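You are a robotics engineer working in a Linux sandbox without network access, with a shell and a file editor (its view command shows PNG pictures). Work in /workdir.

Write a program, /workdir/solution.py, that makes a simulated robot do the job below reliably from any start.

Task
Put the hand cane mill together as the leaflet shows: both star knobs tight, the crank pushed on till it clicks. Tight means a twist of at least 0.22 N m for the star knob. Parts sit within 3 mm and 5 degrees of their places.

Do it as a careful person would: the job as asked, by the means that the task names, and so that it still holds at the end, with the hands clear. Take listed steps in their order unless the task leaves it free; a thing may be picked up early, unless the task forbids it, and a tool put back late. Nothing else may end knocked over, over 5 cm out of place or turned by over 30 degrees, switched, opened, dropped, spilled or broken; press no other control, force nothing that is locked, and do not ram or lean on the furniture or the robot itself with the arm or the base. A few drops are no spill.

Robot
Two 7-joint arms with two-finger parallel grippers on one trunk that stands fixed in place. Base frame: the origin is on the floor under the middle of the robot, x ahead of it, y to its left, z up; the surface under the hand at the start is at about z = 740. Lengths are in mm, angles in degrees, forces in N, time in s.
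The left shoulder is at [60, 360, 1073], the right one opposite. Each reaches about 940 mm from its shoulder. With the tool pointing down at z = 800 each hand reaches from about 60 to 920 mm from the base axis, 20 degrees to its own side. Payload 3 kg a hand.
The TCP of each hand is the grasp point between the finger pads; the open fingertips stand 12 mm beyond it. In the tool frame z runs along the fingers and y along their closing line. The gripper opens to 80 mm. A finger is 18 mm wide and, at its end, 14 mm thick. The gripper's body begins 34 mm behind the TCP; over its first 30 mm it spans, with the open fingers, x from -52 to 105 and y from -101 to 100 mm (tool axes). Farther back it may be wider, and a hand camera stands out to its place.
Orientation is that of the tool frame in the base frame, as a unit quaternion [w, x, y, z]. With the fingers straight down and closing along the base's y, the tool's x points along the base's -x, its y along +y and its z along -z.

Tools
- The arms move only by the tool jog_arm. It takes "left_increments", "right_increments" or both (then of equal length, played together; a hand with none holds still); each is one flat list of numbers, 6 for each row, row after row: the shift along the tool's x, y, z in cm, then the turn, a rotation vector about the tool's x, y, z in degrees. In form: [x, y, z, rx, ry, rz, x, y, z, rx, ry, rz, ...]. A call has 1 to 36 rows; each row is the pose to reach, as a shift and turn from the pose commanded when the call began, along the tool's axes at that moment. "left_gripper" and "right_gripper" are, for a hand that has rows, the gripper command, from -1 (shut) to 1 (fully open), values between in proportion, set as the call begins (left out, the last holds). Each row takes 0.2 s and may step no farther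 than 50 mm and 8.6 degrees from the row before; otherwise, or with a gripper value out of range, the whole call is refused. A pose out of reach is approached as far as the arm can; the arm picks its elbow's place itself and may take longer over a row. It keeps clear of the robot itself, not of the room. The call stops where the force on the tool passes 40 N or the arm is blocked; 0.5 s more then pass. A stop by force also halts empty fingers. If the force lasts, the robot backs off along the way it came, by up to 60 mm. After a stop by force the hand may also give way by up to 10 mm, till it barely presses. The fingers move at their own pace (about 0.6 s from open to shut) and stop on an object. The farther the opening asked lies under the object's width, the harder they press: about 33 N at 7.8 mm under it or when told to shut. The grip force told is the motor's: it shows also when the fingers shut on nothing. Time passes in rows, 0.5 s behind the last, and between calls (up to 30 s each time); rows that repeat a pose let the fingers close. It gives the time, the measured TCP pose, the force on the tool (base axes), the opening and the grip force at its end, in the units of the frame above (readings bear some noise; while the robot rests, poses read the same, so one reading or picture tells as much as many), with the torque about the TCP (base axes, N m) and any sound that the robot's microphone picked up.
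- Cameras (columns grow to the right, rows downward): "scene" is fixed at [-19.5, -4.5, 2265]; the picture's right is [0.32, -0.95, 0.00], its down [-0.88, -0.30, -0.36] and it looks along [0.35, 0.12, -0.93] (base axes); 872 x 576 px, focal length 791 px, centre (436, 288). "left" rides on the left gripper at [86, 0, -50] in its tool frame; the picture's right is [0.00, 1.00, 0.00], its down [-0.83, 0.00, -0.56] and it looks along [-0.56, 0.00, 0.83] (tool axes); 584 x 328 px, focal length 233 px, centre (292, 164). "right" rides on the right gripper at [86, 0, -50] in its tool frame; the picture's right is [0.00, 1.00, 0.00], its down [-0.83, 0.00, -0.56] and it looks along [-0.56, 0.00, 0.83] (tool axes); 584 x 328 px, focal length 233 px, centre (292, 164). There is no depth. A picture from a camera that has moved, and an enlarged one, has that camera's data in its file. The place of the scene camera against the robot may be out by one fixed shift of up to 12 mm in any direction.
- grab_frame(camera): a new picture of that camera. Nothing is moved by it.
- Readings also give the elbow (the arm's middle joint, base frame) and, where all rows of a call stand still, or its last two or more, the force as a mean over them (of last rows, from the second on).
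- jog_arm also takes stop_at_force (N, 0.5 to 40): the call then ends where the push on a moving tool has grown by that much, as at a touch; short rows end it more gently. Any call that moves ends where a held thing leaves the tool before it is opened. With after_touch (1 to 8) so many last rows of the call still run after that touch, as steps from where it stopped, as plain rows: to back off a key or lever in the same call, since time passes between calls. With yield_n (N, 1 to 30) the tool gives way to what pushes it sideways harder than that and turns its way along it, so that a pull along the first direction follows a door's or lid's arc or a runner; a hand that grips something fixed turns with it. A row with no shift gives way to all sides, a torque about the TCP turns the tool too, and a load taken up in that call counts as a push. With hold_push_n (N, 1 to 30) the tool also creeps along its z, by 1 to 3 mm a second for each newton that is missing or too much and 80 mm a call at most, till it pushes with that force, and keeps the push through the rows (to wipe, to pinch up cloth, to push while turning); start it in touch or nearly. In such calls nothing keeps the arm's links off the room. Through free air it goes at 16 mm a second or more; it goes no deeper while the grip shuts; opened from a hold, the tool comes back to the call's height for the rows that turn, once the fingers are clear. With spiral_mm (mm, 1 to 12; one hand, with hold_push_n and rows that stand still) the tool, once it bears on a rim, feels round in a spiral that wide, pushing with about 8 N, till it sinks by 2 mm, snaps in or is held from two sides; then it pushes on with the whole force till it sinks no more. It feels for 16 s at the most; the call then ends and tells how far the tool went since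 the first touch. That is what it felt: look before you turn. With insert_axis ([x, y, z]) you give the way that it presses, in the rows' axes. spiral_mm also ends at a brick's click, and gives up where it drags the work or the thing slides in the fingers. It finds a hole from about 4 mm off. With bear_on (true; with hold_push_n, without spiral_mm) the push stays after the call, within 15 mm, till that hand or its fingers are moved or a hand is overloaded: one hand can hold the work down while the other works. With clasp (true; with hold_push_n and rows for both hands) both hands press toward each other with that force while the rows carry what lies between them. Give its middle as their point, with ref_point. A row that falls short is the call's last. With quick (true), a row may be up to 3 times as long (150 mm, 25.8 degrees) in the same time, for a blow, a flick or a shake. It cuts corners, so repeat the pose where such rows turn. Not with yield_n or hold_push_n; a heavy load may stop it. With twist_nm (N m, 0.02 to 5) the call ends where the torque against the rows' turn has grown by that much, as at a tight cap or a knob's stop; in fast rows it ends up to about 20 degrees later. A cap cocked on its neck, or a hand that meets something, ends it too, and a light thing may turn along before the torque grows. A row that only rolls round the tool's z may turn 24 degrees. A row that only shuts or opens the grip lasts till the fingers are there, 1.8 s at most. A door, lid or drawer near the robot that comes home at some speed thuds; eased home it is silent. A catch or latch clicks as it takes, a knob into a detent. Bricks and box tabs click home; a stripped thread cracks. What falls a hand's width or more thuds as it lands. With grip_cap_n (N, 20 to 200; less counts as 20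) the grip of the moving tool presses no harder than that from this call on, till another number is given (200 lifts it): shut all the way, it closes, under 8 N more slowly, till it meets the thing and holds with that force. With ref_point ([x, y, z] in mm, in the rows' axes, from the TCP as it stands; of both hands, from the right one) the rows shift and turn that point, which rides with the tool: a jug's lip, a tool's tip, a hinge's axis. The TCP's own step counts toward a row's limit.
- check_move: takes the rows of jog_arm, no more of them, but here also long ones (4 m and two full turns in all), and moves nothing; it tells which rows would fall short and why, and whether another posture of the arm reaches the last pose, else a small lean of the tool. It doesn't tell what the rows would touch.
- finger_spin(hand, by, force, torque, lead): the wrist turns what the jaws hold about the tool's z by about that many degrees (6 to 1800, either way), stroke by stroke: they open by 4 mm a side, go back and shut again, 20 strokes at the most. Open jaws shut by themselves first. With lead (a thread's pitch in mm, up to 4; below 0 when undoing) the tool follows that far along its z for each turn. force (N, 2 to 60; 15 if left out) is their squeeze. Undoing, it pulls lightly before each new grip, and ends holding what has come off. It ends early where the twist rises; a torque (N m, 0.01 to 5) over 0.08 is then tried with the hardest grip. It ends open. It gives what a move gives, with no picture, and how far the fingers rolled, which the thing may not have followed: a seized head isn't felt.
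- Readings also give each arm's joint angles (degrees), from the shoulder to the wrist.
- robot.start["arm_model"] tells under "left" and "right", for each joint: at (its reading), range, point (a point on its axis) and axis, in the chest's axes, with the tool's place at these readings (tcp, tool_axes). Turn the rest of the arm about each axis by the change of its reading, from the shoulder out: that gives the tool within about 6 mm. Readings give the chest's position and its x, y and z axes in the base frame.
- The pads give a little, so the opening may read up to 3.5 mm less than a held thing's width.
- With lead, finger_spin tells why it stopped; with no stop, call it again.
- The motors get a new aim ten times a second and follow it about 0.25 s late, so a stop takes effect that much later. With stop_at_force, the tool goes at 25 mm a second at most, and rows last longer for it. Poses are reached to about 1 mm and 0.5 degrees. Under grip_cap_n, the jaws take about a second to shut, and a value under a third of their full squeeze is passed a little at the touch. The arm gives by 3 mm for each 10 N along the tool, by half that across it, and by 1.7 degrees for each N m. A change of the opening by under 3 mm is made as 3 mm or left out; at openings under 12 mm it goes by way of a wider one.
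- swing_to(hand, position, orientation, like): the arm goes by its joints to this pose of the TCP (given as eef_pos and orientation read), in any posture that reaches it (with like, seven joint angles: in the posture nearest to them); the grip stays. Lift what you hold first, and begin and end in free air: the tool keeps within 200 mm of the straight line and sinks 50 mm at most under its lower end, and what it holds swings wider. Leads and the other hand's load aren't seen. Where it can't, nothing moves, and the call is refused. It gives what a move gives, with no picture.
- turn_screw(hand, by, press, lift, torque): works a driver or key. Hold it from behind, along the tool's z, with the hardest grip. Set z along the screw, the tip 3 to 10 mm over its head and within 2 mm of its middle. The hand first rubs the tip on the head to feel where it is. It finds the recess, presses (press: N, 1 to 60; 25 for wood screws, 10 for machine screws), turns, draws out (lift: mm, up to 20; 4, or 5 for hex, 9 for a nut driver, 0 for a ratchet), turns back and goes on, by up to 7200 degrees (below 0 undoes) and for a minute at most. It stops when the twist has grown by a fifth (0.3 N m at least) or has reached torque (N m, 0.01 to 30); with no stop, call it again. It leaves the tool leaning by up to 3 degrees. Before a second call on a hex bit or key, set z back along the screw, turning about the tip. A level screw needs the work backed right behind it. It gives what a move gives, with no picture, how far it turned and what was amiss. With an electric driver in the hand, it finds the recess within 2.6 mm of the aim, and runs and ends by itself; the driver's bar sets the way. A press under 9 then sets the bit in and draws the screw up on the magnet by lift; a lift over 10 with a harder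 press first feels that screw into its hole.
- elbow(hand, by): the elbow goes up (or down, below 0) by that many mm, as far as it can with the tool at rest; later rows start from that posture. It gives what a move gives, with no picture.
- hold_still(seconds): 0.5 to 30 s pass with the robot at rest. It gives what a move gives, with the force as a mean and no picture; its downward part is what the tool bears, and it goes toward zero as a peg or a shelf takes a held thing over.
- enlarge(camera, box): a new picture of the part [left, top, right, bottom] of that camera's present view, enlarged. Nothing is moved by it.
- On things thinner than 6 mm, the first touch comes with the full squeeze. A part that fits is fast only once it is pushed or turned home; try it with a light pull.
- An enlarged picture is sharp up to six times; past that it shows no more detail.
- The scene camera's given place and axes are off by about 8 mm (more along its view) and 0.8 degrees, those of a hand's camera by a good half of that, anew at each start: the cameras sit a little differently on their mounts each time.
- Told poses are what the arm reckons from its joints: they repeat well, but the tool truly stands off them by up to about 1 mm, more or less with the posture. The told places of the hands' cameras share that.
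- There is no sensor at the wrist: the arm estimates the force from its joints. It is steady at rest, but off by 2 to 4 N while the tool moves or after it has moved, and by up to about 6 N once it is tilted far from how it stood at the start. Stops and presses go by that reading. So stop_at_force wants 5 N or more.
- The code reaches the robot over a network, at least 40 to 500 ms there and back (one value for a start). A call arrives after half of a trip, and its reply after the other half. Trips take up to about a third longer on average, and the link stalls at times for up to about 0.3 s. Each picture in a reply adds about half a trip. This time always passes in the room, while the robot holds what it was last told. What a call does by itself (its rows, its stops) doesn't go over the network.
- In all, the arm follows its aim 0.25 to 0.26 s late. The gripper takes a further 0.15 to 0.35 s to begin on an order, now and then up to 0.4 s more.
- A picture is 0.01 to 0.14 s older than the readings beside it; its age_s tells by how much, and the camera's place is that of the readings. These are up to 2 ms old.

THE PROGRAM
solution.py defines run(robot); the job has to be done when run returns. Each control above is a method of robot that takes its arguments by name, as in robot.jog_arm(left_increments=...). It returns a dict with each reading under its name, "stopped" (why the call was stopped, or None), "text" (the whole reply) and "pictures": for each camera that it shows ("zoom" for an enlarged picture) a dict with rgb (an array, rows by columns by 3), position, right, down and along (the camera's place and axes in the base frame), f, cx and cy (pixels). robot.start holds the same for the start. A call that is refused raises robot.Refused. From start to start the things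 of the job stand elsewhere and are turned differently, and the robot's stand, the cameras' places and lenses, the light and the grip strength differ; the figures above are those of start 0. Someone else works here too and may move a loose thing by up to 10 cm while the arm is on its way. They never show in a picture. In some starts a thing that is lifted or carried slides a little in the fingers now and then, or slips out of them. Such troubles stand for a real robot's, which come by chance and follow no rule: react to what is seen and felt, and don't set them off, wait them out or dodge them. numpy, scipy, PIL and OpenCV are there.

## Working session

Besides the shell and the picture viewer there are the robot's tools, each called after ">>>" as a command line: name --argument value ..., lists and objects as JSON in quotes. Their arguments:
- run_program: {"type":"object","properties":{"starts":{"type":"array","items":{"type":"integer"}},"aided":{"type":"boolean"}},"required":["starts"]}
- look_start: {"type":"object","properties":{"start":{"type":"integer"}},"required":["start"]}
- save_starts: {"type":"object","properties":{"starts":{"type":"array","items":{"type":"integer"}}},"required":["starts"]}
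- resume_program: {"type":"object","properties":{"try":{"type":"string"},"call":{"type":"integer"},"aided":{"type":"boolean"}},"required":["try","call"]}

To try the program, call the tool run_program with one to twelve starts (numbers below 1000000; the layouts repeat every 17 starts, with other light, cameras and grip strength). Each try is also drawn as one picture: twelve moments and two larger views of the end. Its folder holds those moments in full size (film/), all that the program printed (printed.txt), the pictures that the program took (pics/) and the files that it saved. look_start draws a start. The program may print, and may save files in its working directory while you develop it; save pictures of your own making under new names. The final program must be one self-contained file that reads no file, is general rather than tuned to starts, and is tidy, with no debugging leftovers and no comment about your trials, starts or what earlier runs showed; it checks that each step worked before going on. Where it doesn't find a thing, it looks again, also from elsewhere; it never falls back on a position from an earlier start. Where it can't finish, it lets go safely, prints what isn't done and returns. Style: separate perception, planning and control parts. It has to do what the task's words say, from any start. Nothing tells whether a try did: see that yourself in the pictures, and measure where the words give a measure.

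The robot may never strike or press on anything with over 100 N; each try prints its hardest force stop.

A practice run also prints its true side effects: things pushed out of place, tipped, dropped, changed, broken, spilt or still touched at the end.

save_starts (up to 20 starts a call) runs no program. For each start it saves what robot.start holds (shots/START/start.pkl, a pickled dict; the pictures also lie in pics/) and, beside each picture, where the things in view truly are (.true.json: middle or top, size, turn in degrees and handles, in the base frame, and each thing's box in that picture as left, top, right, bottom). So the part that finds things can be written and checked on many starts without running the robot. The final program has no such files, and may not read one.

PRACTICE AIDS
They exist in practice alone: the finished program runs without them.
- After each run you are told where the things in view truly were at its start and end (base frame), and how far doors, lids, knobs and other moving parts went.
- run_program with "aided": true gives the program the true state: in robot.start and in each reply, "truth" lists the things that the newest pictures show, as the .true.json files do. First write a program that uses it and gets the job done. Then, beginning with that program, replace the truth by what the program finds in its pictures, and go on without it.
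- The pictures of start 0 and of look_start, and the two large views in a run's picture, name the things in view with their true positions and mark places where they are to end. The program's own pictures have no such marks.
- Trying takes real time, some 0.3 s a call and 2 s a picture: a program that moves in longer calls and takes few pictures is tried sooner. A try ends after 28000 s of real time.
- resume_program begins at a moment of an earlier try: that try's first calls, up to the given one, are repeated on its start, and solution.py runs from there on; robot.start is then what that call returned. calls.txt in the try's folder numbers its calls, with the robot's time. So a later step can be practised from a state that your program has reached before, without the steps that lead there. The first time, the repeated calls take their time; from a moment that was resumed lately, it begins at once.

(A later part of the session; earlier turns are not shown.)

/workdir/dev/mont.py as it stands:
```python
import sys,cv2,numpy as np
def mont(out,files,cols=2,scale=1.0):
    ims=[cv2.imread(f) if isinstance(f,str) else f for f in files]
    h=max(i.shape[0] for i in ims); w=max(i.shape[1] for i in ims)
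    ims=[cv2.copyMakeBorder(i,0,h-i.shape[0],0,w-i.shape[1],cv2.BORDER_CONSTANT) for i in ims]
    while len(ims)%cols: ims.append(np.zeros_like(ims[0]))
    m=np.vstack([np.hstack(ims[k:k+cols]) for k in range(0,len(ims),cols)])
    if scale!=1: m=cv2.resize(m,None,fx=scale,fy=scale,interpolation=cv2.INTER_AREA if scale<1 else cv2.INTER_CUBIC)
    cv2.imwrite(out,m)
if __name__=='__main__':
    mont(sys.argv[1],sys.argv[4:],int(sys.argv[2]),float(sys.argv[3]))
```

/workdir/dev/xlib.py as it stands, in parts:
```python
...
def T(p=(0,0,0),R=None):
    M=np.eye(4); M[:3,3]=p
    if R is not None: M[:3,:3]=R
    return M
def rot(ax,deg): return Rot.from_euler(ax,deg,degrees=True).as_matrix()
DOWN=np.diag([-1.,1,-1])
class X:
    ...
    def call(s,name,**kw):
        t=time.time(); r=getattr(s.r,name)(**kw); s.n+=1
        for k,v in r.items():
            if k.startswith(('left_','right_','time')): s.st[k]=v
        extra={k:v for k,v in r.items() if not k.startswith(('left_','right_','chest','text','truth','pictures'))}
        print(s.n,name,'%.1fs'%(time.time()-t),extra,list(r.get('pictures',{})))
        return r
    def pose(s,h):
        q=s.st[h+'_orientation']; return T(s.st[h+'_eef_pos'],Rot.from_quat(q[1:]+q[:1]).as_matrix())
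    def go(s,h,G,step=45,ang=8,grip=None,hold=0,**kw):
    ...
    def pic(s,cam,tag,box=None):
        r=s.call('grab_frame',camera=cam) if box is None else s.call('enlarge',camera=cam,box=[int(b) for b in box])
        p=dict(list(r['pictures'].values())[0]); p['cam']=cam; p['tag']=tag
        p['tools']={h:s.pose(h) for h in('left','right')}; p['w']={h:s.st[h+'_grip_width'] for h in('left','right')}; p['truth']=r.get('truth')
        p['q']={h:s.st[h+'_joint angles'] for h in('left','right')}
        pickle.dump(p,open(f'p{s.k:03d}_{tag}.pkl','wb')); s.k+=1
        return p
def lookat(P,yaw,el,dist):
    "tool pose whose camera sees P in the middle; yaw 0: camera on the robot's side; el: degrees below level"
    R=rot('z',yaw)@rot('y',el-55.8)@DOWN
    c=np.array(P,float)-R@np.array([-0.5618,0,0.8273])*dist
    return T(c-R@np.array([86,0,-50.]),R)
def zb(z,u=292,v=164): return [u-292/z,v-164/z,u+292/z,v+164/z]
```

```bash
cd /workdir; head -c 1500 runs/003_start1/printed.txt; echo; grep -E "err" runs/003_start1/printed.txt | cut -c1-170 | sed -n 3,50p
cat > dev/pv.py <<'E'
import sys,pickle,glob,cv2,numpy as np
sys.path.insert(0,'/workdir/dev')
from mont import mont
def load(run,idx):
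    return pickle.load(open(glob.glob(f'/workdir/runs/{run}*/p{idx:03d}_*.pkl')[0],'rb'))
if __name__=='__main__':
    run=sys.argv[1]; cols=int(sys.argv[2]); sc=float(sys.argv[3]); ims=[]
    ids=[]
    for a in sys.argv[4:]:
        ids+=list(range(int(a.split('-')[0]),int(a.split('-')[-1])+1))
    for i in ids:
        p=load(run,i); im=p['rgb'][:,:,::-1].copy(); cv2.putText(im,f"{i} {p['tag']}",(3,14),0,0.5,(0,255,255),1); ims.append(im)
    mont('/workdir/view/a.jpg',ims,cols,sc)
E
python3 dev/pv.py 003 3 1 2-13; mv view/a.jpg view/b.jpg; python3 dev/pv.py 003 3 1 14-22 32-40
```

```text
/workdir/runs/003_start1 ['NOTES.md', 'shots', 'solution.py', 'dev', 'view', 'pics', 'start0', 'runs']
1 jog_arm 2.1s {'stopped': None, 'time': 2.9, "left joints allow a turn about the tool's z of": [260.0, -180.0]} []
     left err [-0.5  0.5 -0.5] [ 0.19  0.45 -0.03] q [-23.7, -35.7, -21.9, 138.4, -12.7, 76.1, 6.5] F [0.4, 1.2, 0.7] w 79.9
time: 2.9
left_eef_pos: [299.5, 650.5, 1149.5]
left_orientation: [-0.003, -0.383, 0.924, -0.003]
left_force: [0.4, 1.2, 0.7]
left_moment: [-0.04, 0.0, 0.0]
left_grip_width: 79.9
left_grasp_force: 0.1
left_joint angles: [-23.7, -35.7, -21.9, 138.4, -12.7, 76.1, 6.5]
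left_elbow: [-64.1, 339.1, 1373.8]
right_eef_pos: [488.6, -267.2, 1146.9]
right_orientation: [0.0, 0.0, 1.0, 0.0]
right_force: [0.3, 0.0, 1.0]
right_moment: [-0.05, -0.1, 0.09]
right_grip_width: 79.9
right_grasp_force: 0.1
right_joint angles: [6.3, -21.8, 5.1, 130.1, 2.0, 71.6, 10.4]
right_elbow: [19.1, -356.9, 1397.1]
left joints allow a turn about the tool's z of: [260.0, -180.0]
chest position: [-0.0, -0.2, 1073.1]
chest axes: [[1.0, 0.0002, -0.0002], [-0.0002, 1.0, 0.0], [0.0002, 0.0, 1.0]]
2 jog_arm 2.0s {'stopped': None, 'time': 5.9, "right joints allow a turn about the tool's z of": [180.0, -260.0]} []
     right err [-0.5 -0.4 -0.4] [0.   0.   0.03] q [-22.7, -36.3, -22.5, 138.7, -13.6, 75.9, 7.2] F [0.4, -0.2, 0.2] w 79.9
3 grab_frame 1.1s {'stopped': None, 'taken': ''} ['scene']
4 enlarge 0.9s {'stopped': None, '5.24 times; it has an f, cx and cy of its own': ''} ['zo
     right err [0.25 0.   0.82] [0.   0.14 0.  ] q [16.3, 14.9, 36.0, 111.8, -10.2, 56.7, 57.0] F [-0.6, -0.5, 0.8] w 79.9
     right err [0.18 0.58 0.22] [-0.09  0.01 -0.03] q [6.9, 10.3, 39.1, 117.8, -7.8, 54.7, 5.1] F [-0.2, -0.1, 0.0] w 79.9
     right err [-0.2   0.15  0.02] [ 0.32 -0.2  -0.08] q [1.0, 15.8, 40.7, 112.0, -12.5, 56.3, -42.5] F [-1.0, 0.5, 0.1] w 79.9
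     right err [-0.54 -0.16 -0.3 ] [-0.3   0.15 -0.19] q [2.7, 28.7, 44.2, 96.5, -26.6, 64.8, -79.9] F [-0.3, -0.1, 1.1] w 79.9
     right err [ 0.47  0.75 -0.14] [-0.02 -0.1   0.13] q [4.0, 32.1, 47.6, 93.9, -35.2, 62.3, -107.5] F [-0.9, 0.2, -2.0] w 79.9
     right err [ 0.1  -1.04  0.73] [-0.   -0.3   0.33] q [35.4, 45.2, 27.9, 60.8, -34.1, 103.4, -29.7] F [-1.6, 0.1, 1.0] w 79.9
     right err [-0.24  1.1  -0.17] [0.08 0.35 0.14] q [21.6, 45.9, 27.4, 60.6, 1.1, 98.7, 45.3] F [-0.6, 0.4, 0.8] w 79.9
     right err [-0.12 -0.48 -0.08] [-0.3  -0.32 -0.23] q [35.3, 23.2, 18.9, 97.7, -8.6, 60.3, 102.0] F [0.8, 0.2, 0.5] w 79.9
     right err [ 0.37 -0.5  -0.91] [ 0.11  0.15 -0.03] q [41.0, 7.0, 18.7, 132.3, -44.6, 35.8, 94.9] F [-0.4, 0.5, -0.3] w 79.9
     right err [ 0.19 -0.24  1.19] [-0.4  -0.16 -0.14] q [37.6, -2.5, 5.7, 148.8, 42.1, 11.8, -56.7] F [-0.2, 1.1, -0.7] w 79.9
     right err [-1.4 -0.1  0.2] [ 0.34 -0.11  0.34] q [12.7, -12.5, 7.2, 135.7, 1.4, 56.8, 19.3] F [-0.1, -1.0, 0.5] w 79.9
     right err [0.57 1.3  0.07] [-0.17 -0.05 -0.19] q [-48.4, 16.3, 48.5, 143.8, -122.0, 11.5, 115.1] F [-1.6, 1.0, -1.0] w 79.9
     right err [-0.1 -1.2  0.1] [-0.   -0.16  0.16] q [-79.6, 45.1, 109.7, 132.4, -44.3, 72.4, -36.3] F [0.7, -0.1, -0.1] w 79.9
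     right err [0.5  0.37 0.67] [ 0.1  -0.12  0.06] q [-79.3, 74.3, 75.3, 112.6, -49.0, 58.4, -74.1] F [1.3, 1.6, -0.4] w 79.9
     right err [-0.2 -0.3 -0.6] [ 0.21  0.09 -0.18] q [-85.2, 35.8, 112.3, 133.4, -36.4, 66.7, 2.6] F [0.0, 0.3, 0.1] w 79.9
     right err [-1.04  0.26 -1.36] [-0.12 -0.02 -0.13] q [-32.1, 45.8, 56.4, 94.8, -45.4, 87.0, -7.6] F [-0.2, -0.2, 1.5] w 79.9
     right err [ 0.41 -0.1   0.68] [-0.05 -0.07  0.22] q [-75.4, 21.3, 68.2, 139.3, -24.7, 60.5, 13.4] F [0.7, 0.1, -0.2] w 79.9
     right err [31.93 -0.1  10.82] [-0.14 17.25 -0.08] q [-39.7, -1.1, 48.2, 163.9, 106.8, -1.6, -98.5] F [-0.5, 0.1, -0.3] w 79.9
     right err [ 0.33  0.1  -0.58] [ 0.11 -0.03 -0.03] q [-78.6, -35.2, 102.4, 161.2, 142.7, 25.6, -105.7] F [-2.9, -1.0, 0.0] w 79.9
     right err [ 0.21 -0.69 -0.08] [-0.09  0.23 -0.08] q [-94.2, -33.6, 99.7, 144.7, 47.0, 43.7, -77.7] F [0.5, 1.0, 0.4] w 79.9
     right err [-0.34  1.13  1.22] [ 0.4  -0.32 -0.03] q [-142.3, -24.4, 123.4, 140.0, 69.3, 59.9, -152.6] F [-0.7, 0.0, -1.3] w 79.9
     right err [ 0.05 -1.35 -1.78] [-0.34  0.13 -0.  ] q [-126.6, -24.6, 132.6, 131.6, 62.4, 60.9, -147.3] F [1.0, -0.4, 0.4] w 79.9
     right err [-0.14  0.94  0.23] [ 0.04 -0.1   0.18] q [-100.9, -45.2, 117.8, 106.1, 37.0, 86.7, -17.7] F [-0.1, -0.1, 0.5] w 79.9
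     right err [ 0.25 -0.25 -0.08] [0.05 0.13 0.06] q [-54.8, -30.9, 106.2, 153.7, 144.1, 12.4, -100.0] F [-0.7, 0.1, -0.9] w 79.9
     right err [  49.7  258.8 -159.2] [-10.21 -16.11 -32.6 ] q [23.9, -24.7, -24.5, 152.0, 163.8, -32.7, -155.8] F [1.0, 0.4, -0.2] w 79.9
     left err [-0.65  0.5   0.12] [-0.46 -0.2  -0.  ] q [10.4, -10.7, 23.6, 139.6, 5.1, 50.6, 30.4] F [-0.9, 0.3, 1.2] w 79.9
     left err [ 0.88 -0.68 -0.28] [ 0.32 -0.33  0.03] q [11.9, -11.4, 14.3, 141.1, 4.1, 49.9, -21.8] F [0.3, -0.4, 2.3] w 79.9
     left err [ 0.1   0.65 -0.68] [ 0.24 -0.12  0.  ] q [12.2, -3.9, 8.7, 133.1, 0.7, 51.0, -69.6] F [-0.3, 0.3, 1.0] w 79.9
     left err [-0.74 -0.34  0.1 ] [0.11 0.31 0.08] q [13.6, 4.1, 10.1, 122.8, -6.2, 51.7, -107.6] F [-0.2, 0.5, 2.4] w 79.9
     left err [0.77 0.35 0.16] [-0.25  0.22 -0.03] q [14.4, 4.1, 12.9, 123.8, -9.2, 45.0, -136.8] F [1.1, 1.2, 1.8] w 79.9
     left err [-0.7  -0.06  0.33] [ 0.2   0.29 -0.12] q [26.7, 13.4, 13.5, 107.7, -25.3, 80.8, -40.6] F [0.3, 1.6, 0.4] w 79.9
     left err [ 0.36 -0.7  -0.07] [ 0.   -0.02  0.  ] q [20.5, 20.3, 3.8, 96.1, 10.3, 90.5, 21.9] F [1.6, -2.2, 0.9] w 79.9
     left err [-0.42  0.58  0.42] [ 0.1   0.46 -0.03] q [30.6, -1.2, 7.2, 129.7, 1.1, 51.5, 82.2] F [2.1, 0.9, 1.1] w 79.9
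     left err [ 0.56  0.01 -0.31] [-0.16 -0.22  0.51] q [37.7, -24.5, -19.5, 173.6, -35.7, 4.9, 22.5] F [1.3, 1.4, 0.6] w 79.9
     left err [ 0.7  1.  -0.8] [ 0.    0.23 -0.34] q [47.2, -16.4, -25.4, 130.4, -7.6, 64.8, 26.3] F [-1.0, 0.4, 0.8] w 79.9
     right err [-146.3  -266.   -274.28] [49.94 15.03 85.91] q [25.6, -25.4, -25.0, 151.6, 163.9, -32.6, -157.0] F [-0.1, -0.1, -1.6] w 79.9
     left err [ 0.  -0.1 -0.3] [0.   0.11 0.23] q [47.3, -16.5, -25.3, 130.5, -7.7, 64.8, 26.0] F [-0.6, 0.4, 1.8] w 79.9
     left err [-0.3  0.5  0.1] [ 0.24 -0.24 -0.4 ] q [61.1, -19.1, -37.9, 130.3, -12.5, 65.7, -59.6] F [1.0, 0.5, 0.8] w 79.9
     left err [ 0.2 -0.8  0.2] [-0.24  0.41  0.16] q [61.1, -19.0, -37.6, 130.3, -13.1, 65.5, -59.6] F [1.3, 1.3, 1.4] w 20.4
     left err [ 0.2  0.3 -0.2] [-0.11  0.23  0.23] q [76.5, -24.9, -51.0, 130.1, -20.7, 67.4, -143.7] F [0.4, 2.5, 0.1] w 20.4
```

View /workdir/view/b.jpg

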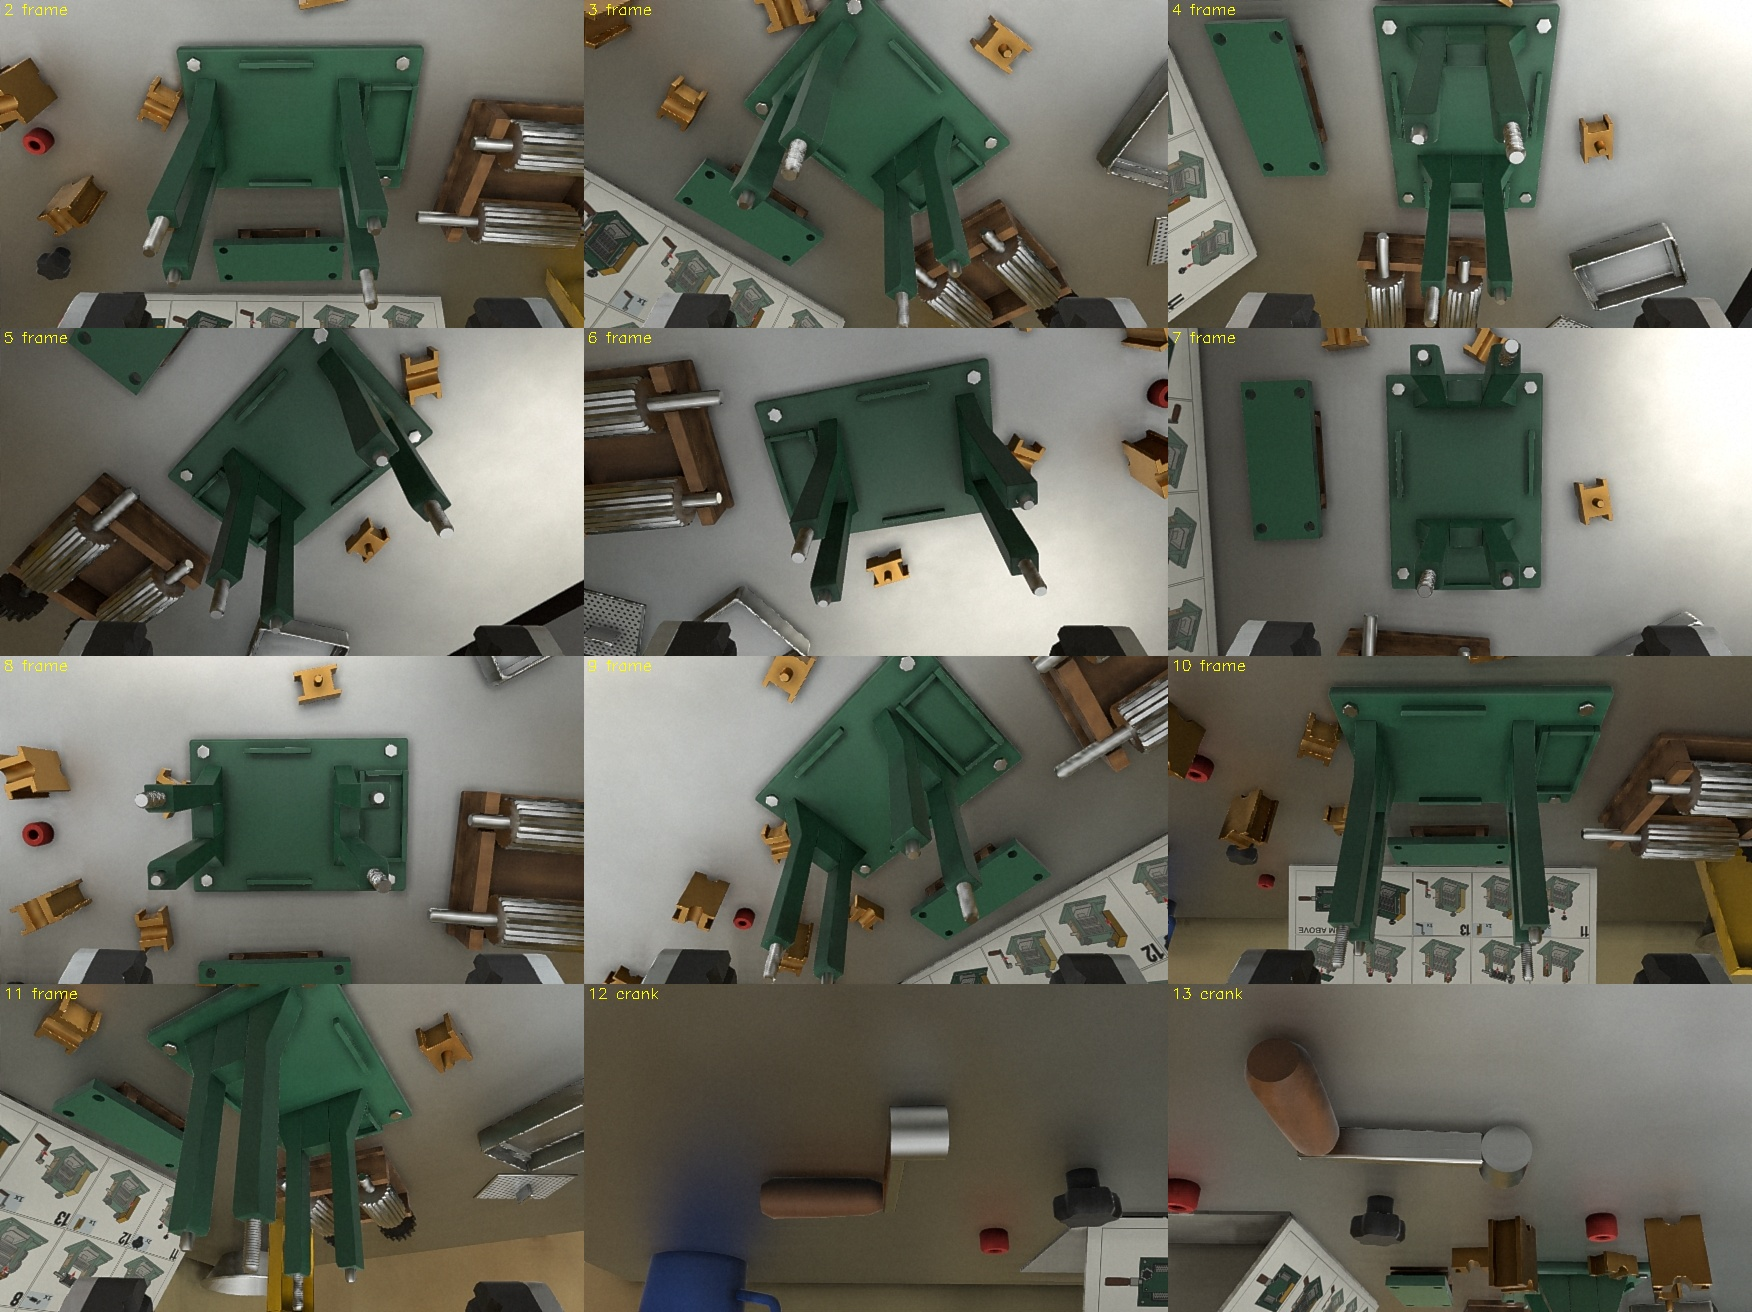

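View /workdir/view/a.jpg

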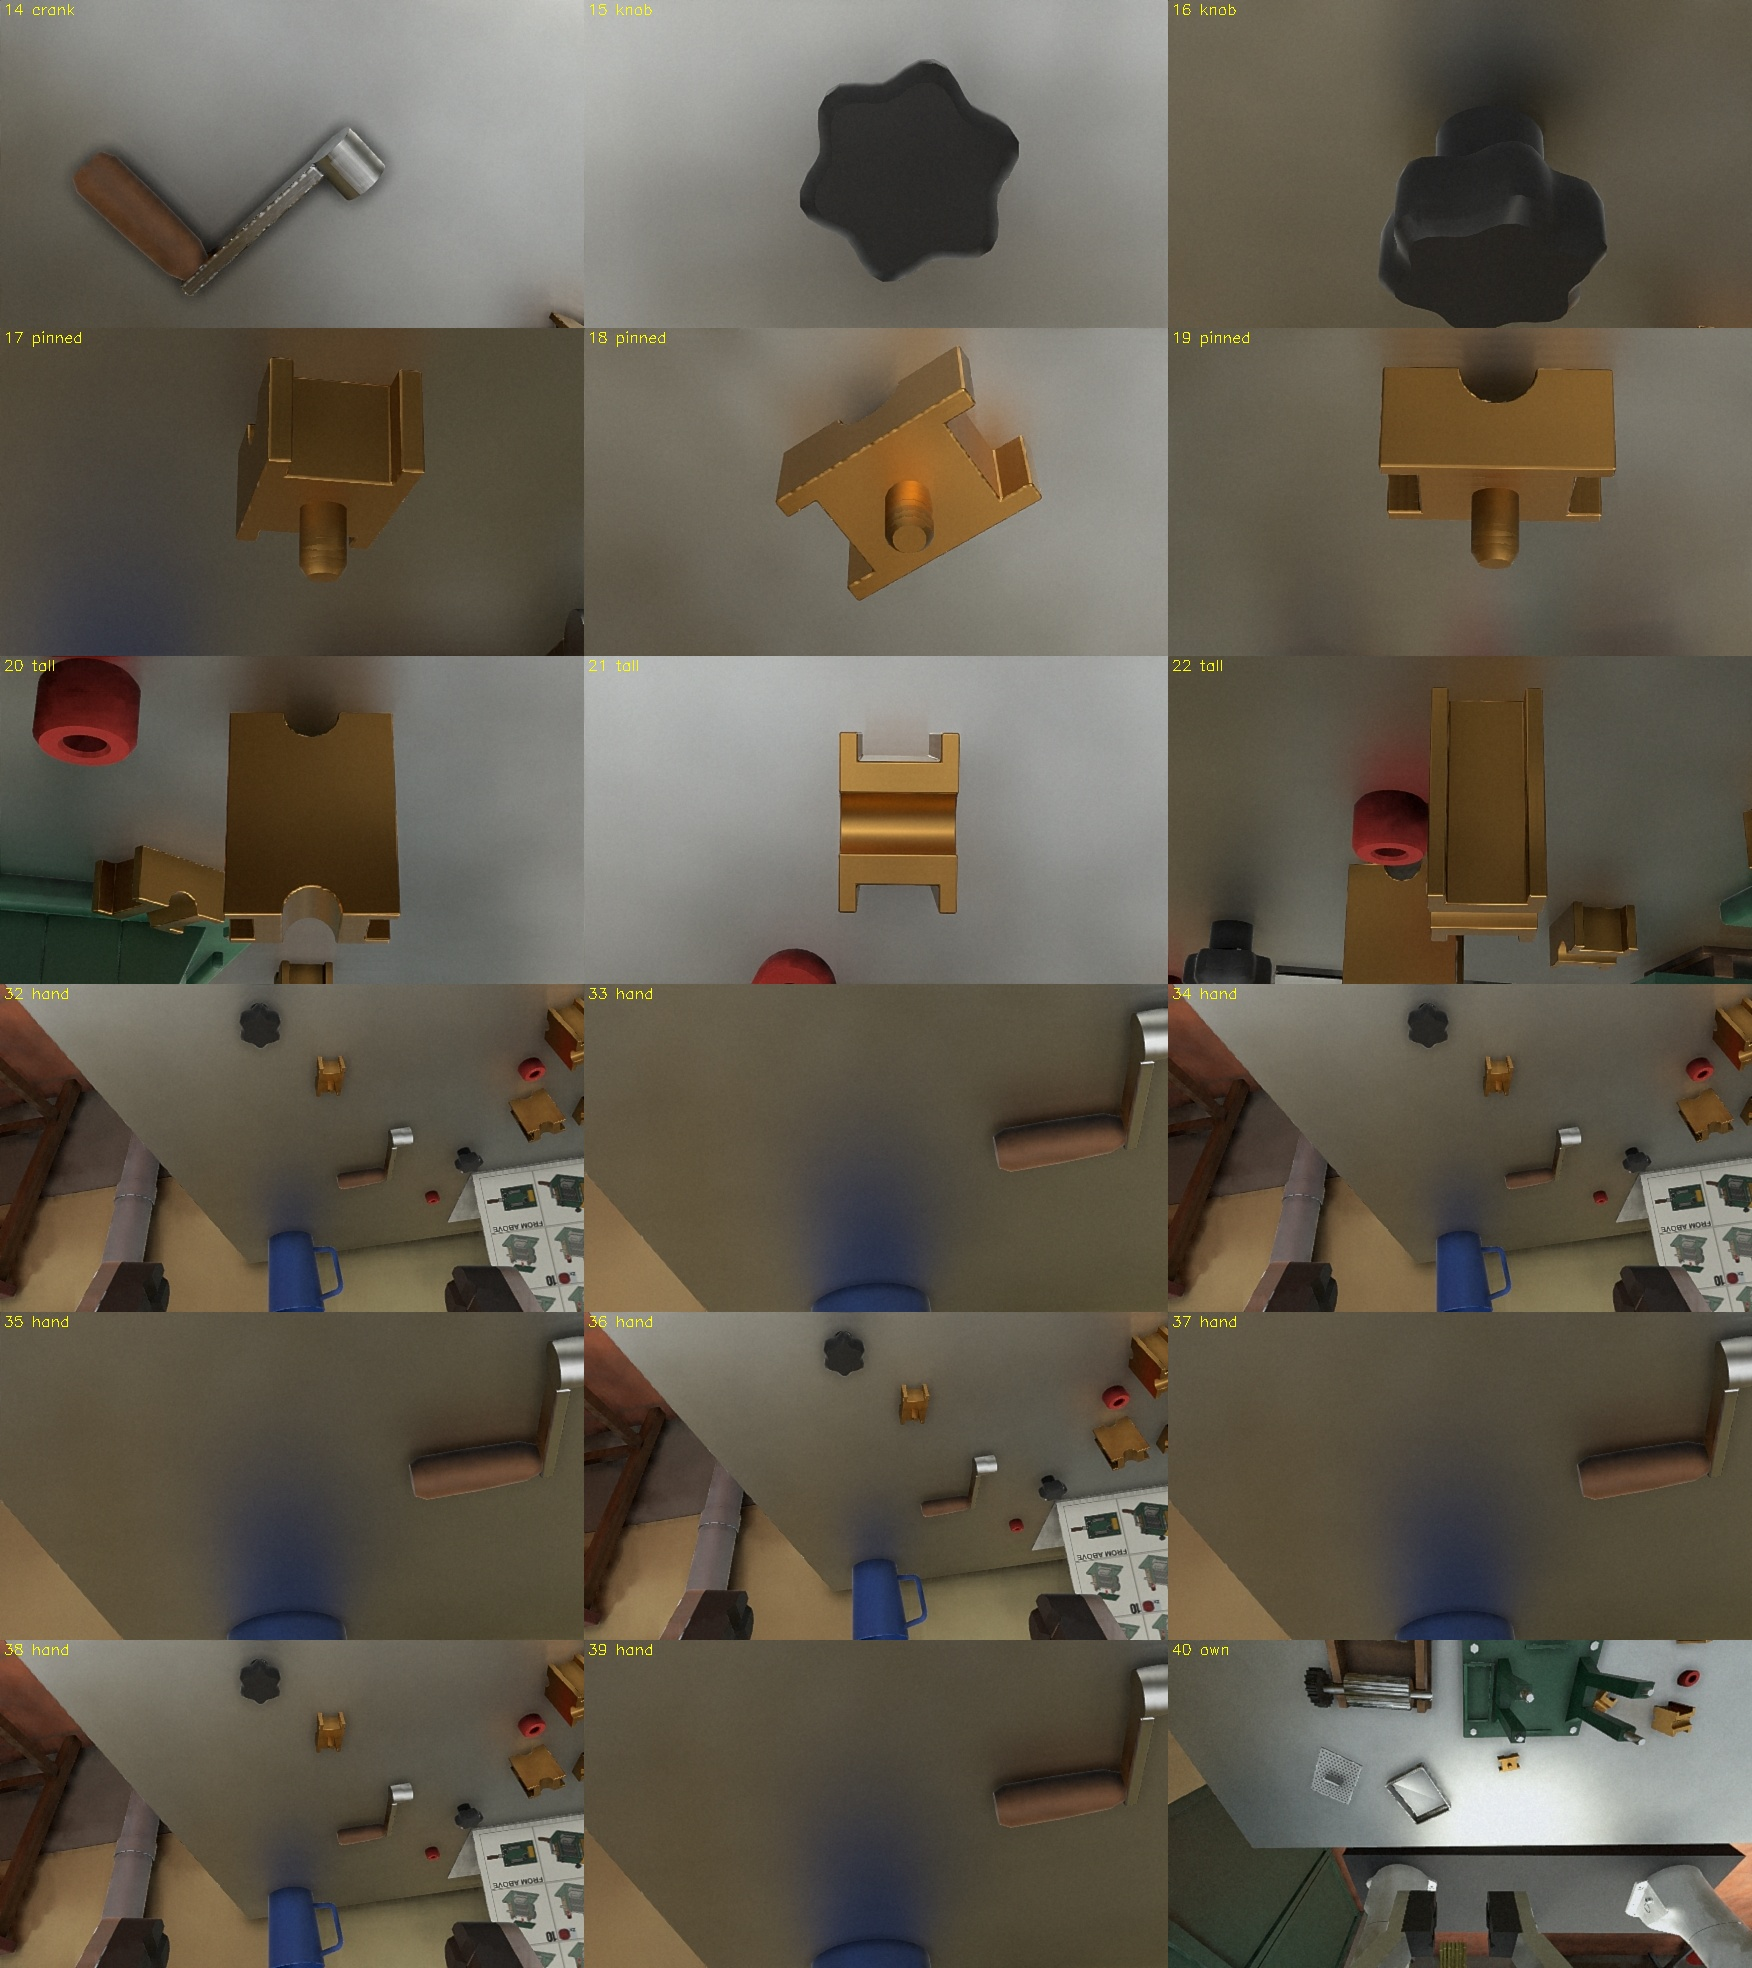

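```bash
cd /workdir && cat >> dev/xlib.py <<'E'
def axis_rot(a,th):
    K=np.array([[0,-a[2],a[1]],[a[2],0,-a[0]],[-a[1],a[0],0]]); return np.eye(3)+np.sin(th)*K+(1-np.cos(th))*K@K
class Kin:
    def __init__(s,start,h):
        m=start['arm_model'][h]; c=np.array(start['chest position'])
        s.at=np.array(m['at']); s.lim=np.array(m['range']); s.P=np.array(m['point'])+c; s.A=np.array(m['axis']); s.A/=np.linalg.norm(s.A,axis=1)[:,None]
        s.T0=T(np.array(m['tcp'])+c,np.array(m['tool_axes']).T)
    def fk(s,q):
        M=np.eye(4); P=[];A=[]
        for p,a,d in zip(s.P,s.A,np.radians(q-s.at)):
            P.append(M[:3,:3]@p+M[:3,3]); A.append(M[:3,:3]@a); R=axis_rot(a,d); M=M@T(p-R@p,R)
        return M@s.T0,np.array(P),np.array(A)
    def ik1(s,G,q):
        q=np.array(q,float); mid=s.lim.mean(1); half=np.ptp(s.lim,axis=1)/2
        for it in range(80):
            M,P,A=s.fk(q); e=np.r_[(G[:3,3]-M[:3,3])/300,Rot.from_matrix(G[:3,:3]@M[:3,:3].T).as_rotvec()]
            J=np.vstack([np.cross(A,M[:3,3]-P).T/300,A.T]); Ji=J.T@np.linalg.inv(J@J.T+1e-3*np.eye(6))
            u=(q-mid)/half; g=-0.5*u**5; g[2]-=0.3*u[2]
            d=Ji@e+((np.eye(7)-Ji@J)@g if it<70 else 0); d/=max(1,np.abs(d).max()/0.3)
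            q=np.clip(q+np.degrees(d),s.lim[:,0]+2,s.lim[:,1]-2)
        return q,np.linalg.norm(e)*300,(u**4).sum()+u[2]**2
    def ik(s,G):
        r=[s.ik1(G,[0,10,0,110,a,70,b]) for b in(-150,-45,60) for a in (0,-70,70)]
        return min(r,key=lambda x:x[1]+x[2])[0]
def swing(x,h,G):
    q=Kin(x.r.start,h).ik(G); o=Rot.from_matrix(G[:3,:3]).as_quat()
    try: r=x.call('swing_to',hand=h,position=[float(v) for v in G[:3,3]],orientation=[float(v) for v in o[[3,0,1,2]]],like=[float(v) for v in q])
    except x.r.Refused as e: print('REFUSED',e); return
    print('    like',q.round(0),'got',x.st[h+'_joint angles'],(x.pose(h)[:3,3]-G[:3,3]).round(1))
E
cat > dev/e2.py <<'E'
def run(robot):
    x=X(robot)
    swing(x,'left',T([300,650,1150],rot('z',45)@DOWN))
    a=robot.start['pictures']['scene']
    P=a['position']+a['along']*800
    for k,(zz,xx,g) in enumerate([(-a['down'],-a['along'],80),(-a['down'],-a['along'],20),(-a['down'],a['right'],20),(-a['down'],a['along'],20)]):
        R=Rot.from_matrix(np.c_[xx,np.cross(zz,xx),zz]).as_matrix()
        G=T(P+zz*40,R); swing(x,'right',G); x.go('right',G,grip=g,hold=5); x.pic('scene','hand',[436-150,288-99,436+150,288+99]); x.pic('right','own',zb(2,292,246))
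    swing(x,'right',T([550,-200,1100],DOWN))
    def look(h,P,yaw,el,d,z,tag):
        G=lookat(P,yaw,el,d); H=x.pose(h); H[2,3]=max(H[2,3],1020); x.go(h,H); H=G.copy(); H[2,3]=max(H[2,3],1020); swing(x,h,H); x.go(h,G); x.pic(h,tag,zb(z))
    look('right',[622,-275,752],-90,35,230,5,'hub')
    look('right',[546,-139,748],0,85,200,5,'buf')
    look('right',[688,80,759],0,85,250,2.5,'bridge')
    look('right',[688,80,759],80,25,300,3.5,'bridge')
    look('right',[525,45,880],90,25,200,3.5,'top')
    look('right',[525,45,880],0,25,200,3.5,'top')
    look('right',[525,45,880],90,88,200,3.5,'top')
    x.go('right',T([500,-100,1100],DOWN));swing(x,'right',T([300,-650,1150],rot('z',-45)@DOWN))
    look('left',[722,431,811],0,40,330,2,'cover')
    look('left',[722,431,811],-90,45,330,2,'cover')
    look('left',[722,431,811],-170,60,330,2,'cover')
    look('left',[570,320,776],0,85,270,2,'rollers')
    look('left',[570,320,776],0,40,270,2,'rollers')
    look('left',[590,400,776],-105,30,250,3,'gears')
    look('left',[530,195,750],-90,60,260,3,'pocket')
    look('left',[342,282,752],-60,88,250,2.5,'pan')
    look('left',[342,282,752],-150,50,250,2.5,'pan')
    look('left',[375,444,750],-120,88,250,2.5,'sieve')
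    look('left',[375,444,750],-150,45,250,2.5,'sieve')
E
cat dev/xlib.py dev/e2.py > solution.py
```

```text
(no output)
```

>>> run_program --starts '[1]' --aided true

```text
start 1: the program ran to its end; ended at 166 s after 92 calls; force stops 0; side effects: none; picture: runs/004_start1/film.png
truly, at the start (base frame, mm): juice pan middle [342.0, 282.0, 752.0], turned 118.0 degrees; pulp sieve middle [375.0, 444.0, 750.0], turned 60.0 degrees; low bearing block middle [634.0, -34.0, 749.0], turned -81.0 degrees; tall bearing block middle [492.0, -130.0, 764.0], turned 108.0 degrees; pinned bearing block middle [411.0, 114.0, 755.0], turned -169.0 degrees; rubber buffer middle [546.0, -139.0, 748.0], turned 92.0 degrees; low bearing block middle [507.0, -20.0, 749.0], turned -120.0 degrees; tall bearing block middle [608.0, -118.0, 764.0], turned -156.0 degrees; pinned bearing block middle [506.0, -353.0, 755.0], turned 80.0 degrees; rubber buffer middle [821.0, -197.0, 748.0], turned -139.0 degrees; short roller middle [532.0, 327.0, 776.0], turned -4.0 degrees; long roller middle [615.0, 309.0, 776.0], turned -4.0 degrees; bridge plate middle [688.0, 80.0, 759.0], turned -88.0 degrees; gear cover middle [722.0, 431.0, 811.0], turned -164.0 degrees; star knob middle [427.0, -407.0, 754.0], turned -103.0 degrees; star knob middle [700.0, -171.0, 754.0], turned -49.0 degrees
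truly, at the end (base frame, mm): juice pan middle [342.0, 282.0, 752.0], turned 118.0 degrees; pulp sieve middle [375.0, 444.0, 750.0], turned 60.0 degrees; low bearing block middle [634.0, -34.0, 749.0], turned -81.0 degrees; tall bearing block middle [492.0, -130.0, 764.0], turned 108.0 degrees; pinned bearing block middle [411.0, 114.0, 755.0], turned -169.0 degrees; rubber buffer middle [546.0, -139.0, 748.0], turned 92.0 degrees; low bearing block middle [507.0, -20.0, 749.0], turned -120.0 degrees; tall bearing block middle [608.0, -118.0, 764.0], turned -156.0 degrees; pinned bearing block middle [506.0, -353.0, 755.0], turned 80.0 degrees; rubber buffer middle [821.0, -197.0, 748.0], turned -139.0 degrees; short roller middle [532.0, 327.0, 776.0], turned -4.0 degrees; long roller middle [615.0, 309.0, 776.0], turned -4.0 degrees; bridge plate middle [688.0, 80.0, 759.0], turned -88.0 degrees; gear cover middle [722.0, 431.0, 811.0], turned -164.0 degrees; star knob middle [427.0, -407.0, 754.0], turned -103.0 degrees; star knob middle [700.0, -171.0, 754.0], turned -49.0 degrees
rge 0.5s {'stopped': None, '2.50 times; it has an f, cx and cy of its own': ''} ['zoom']
80 jog_arm 1.1s {'stopped': None, 'time': 146.1, "left joints allow a turn about the tool's z of": [190.0, -150.0]} []
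     left err [0.2 0.2 0. ] [ 0.14 -0.21  0.04] q [27.8, -19.0, 1.7, 145.3, -15.4, 82.2, -24.6] F [0.0, 0.1, 0.2] w 79.9
81 swing_to 2.7s {'stopped': None, 'time': 150.0} []
    like [  19.  -31.  -13.  155.   -4.   59. -140.] got [19.5, -30.8, -13.7, 155.3, -4.1, 59.4, -139.8] [0.6 0.1 0.1]
82 jog_arm 1.2s {'stopped': None, 'time': 151.4, "left joints allow a turn about the tool's z of": [70.0, -310.0]} []
     left err [-1.04  0.19  0.38] [ 0.12  0.01 -0.08] q [21.8, -14.9, -17.1, 162.6, -1.8, 36.5, -143.0] F [-0.1, 0.8, 1.0] w 79.9
83 enlarge 0.5s {'stopped': None, '2.50 times; it has an f, cx and cy of its own': ''} ['zoom']
84 jog_arm 1.0s {'stopped': None, 'time': 153.4, "left joints allow a turn about the tool's z of": [120.0, -310.0]} []
     left err [ 0.4 -0.1 -1.1] [-0.06  0.23  0.03] q [20.1, -31.1, -14.3, 155.6, -4.5, 59.3, -139.3] F [1.7, -1.7, 2.2] w 79.9
85 swing_to 1.6s {'stopped': None, 'time': 156.0} []
    like [ 24. -57. -22. 172. -57.  62. -82.] got [24.9, -56.7, -23.0, 173.4, -57.6, 63.0, -81.2] [ 0.6 -0.3  0.2]
86 jog_arm 1.2s {'stopped': None, 'time': 157.9, 'left hand out of reach, approached as far as the arm can': "row 1 (row 1: the arm would meet the robot's body; short by 9.0 mm and 0.0 degrees)", "left joints allow a turn about the tool's z of": [0.0, -180.0]} []
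     left err [-0.65 -0.53 80.88] [ 0.03 -0.26  0.11] q [47.1, -66.8, -45.4, 173.7, -75.3, 80.5, -69.8] F [0.6, 1.8, 2.1] w 79.9
87 enlarge 0.8s {'stopped': None, '2.50 times; it has an f, cx and cy of its own': ''} ['zoom']
88 jog_arm 1.3s {'stopped': None, 'time': 160.2, "left joints allow a turn about the tool's z of": [140.0, -200.0]} []
     left err [0.8 1.  0. ] [-0. -0. -0.] q [47.7, -69.0, -41.2, 171.4, -70.8, 83.9, -72.4] F [0.5, 2.6, 1.5] w 79.9
89 swing_to 2.2s {'stopped': None, 'time': 163.6} []
    like [  -3.  -15.  -15.  141.   -2.   64. -167.] got [-3.0, -15.2, -15.4, 140.8, -1.9, 64.5, -166.4] [ 0.3  0.5 -0.3]
90 jog_arm 0.9s {'stopped': None, 'time': 165.1, "left joints allow a turn about the tool's z of": [30.0, -290.0]} []
     left err [-0.47 -0.24  1.26] [-0.04 -0.15 -0.05] q [-1.9, -0.8, -16.8, 147.5, 2.8, 44.0, -170.6] F [1.6, 0.5, 2.2] w 79.9
91 enlarge 0.5s {'stopped': None, '2.50 times; it has an f, cx and cy of its own': ''} ['zoom']
```

```bash
cd /workdir; grep -E "like|REF" runs/004_start1/printed.txt | cut -c1-170 | head -12; python3 dev/pv.py 004 2 1 0 2 4 6; mv view/a.jpg view/b.jpg; python3 dev/pv.py 004 3 1 1 3 8-23
```

```text
    like [-46. -33.  -4. 139.  -2.  74.  -3.] got [-46.5, -33.2, -3.2, 139.0, -1.9, 74.1, -4.0] [-0.4  0.3  0.3]
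    like [  59.    2.    1.  143. -136.   89.  -26.] got [48.8, 1.8, 11.4, 142.7, -135.2, 89.6, -26.6] [-0.4  0.5 -0.4]
    like [  59.    2.    1.  143. -136.   89.  -26.] got [48.6, 1.6, 11.3, 143.0, -136.0, 89.2, -26.7] [-0.2  0.5 -0.5]
    like [  59.    2.    1.  143. -136.   89.   64.] got [46.9, 1.6, 13.2, 142.9, -135.6, 89.6, 63.4] [-0.3 -0.5  0.6]
    like [  63.    2.   -3.  143. -135.   89. -206.] got [46.4, 1.6, 13.6, 143.0, -135.9, 89.4, -206.5] [-0.1  0.   0.2]
    like [ 17.  -7.   1. 122.   0.  65.  18.] got [21.9, -6.9, -3.7, 122.3, -0.6, 64.4, 18.5] [-0.3 -0.2 -0.1]
    like [ 88.  43. -78. 107.  23.  69.  92.] got [88.1, 44.7, -79.4, 106.6, 25.0, 70.0, 91.0] [-0.1  0.4  0.5]
    like [20. 23. -1. 93. 10. 92. 17.] got [20.2, 22.9, -0.8, 92.5, 9.7, 92.5, 17.5] [ 0.2 -0.6  0. ]
REFUSED it found no way there; nothing moved
    like [ 19.  16.   1. 111.  39.  44. -86.] got [16.7, 15.5, 3.4, 110.8, 38.5, 43.9, -86.2] [ 0.  -0.1 -0.1]
    like [ 28.   2.   2. 129.  42.  41. -91.] got [21.6, 1.5, 8.7, 129.5, 42.6, 40.5, -90.6] [-0.8  0.6 -0.3]
    like [ 47.  -1.   3. 133. -43.  35.  83.] got [31.3, -1.2, 18.4, 133.6, -42.9, 34.1, 83.0] [-0.1 -0.1  0.2]
```

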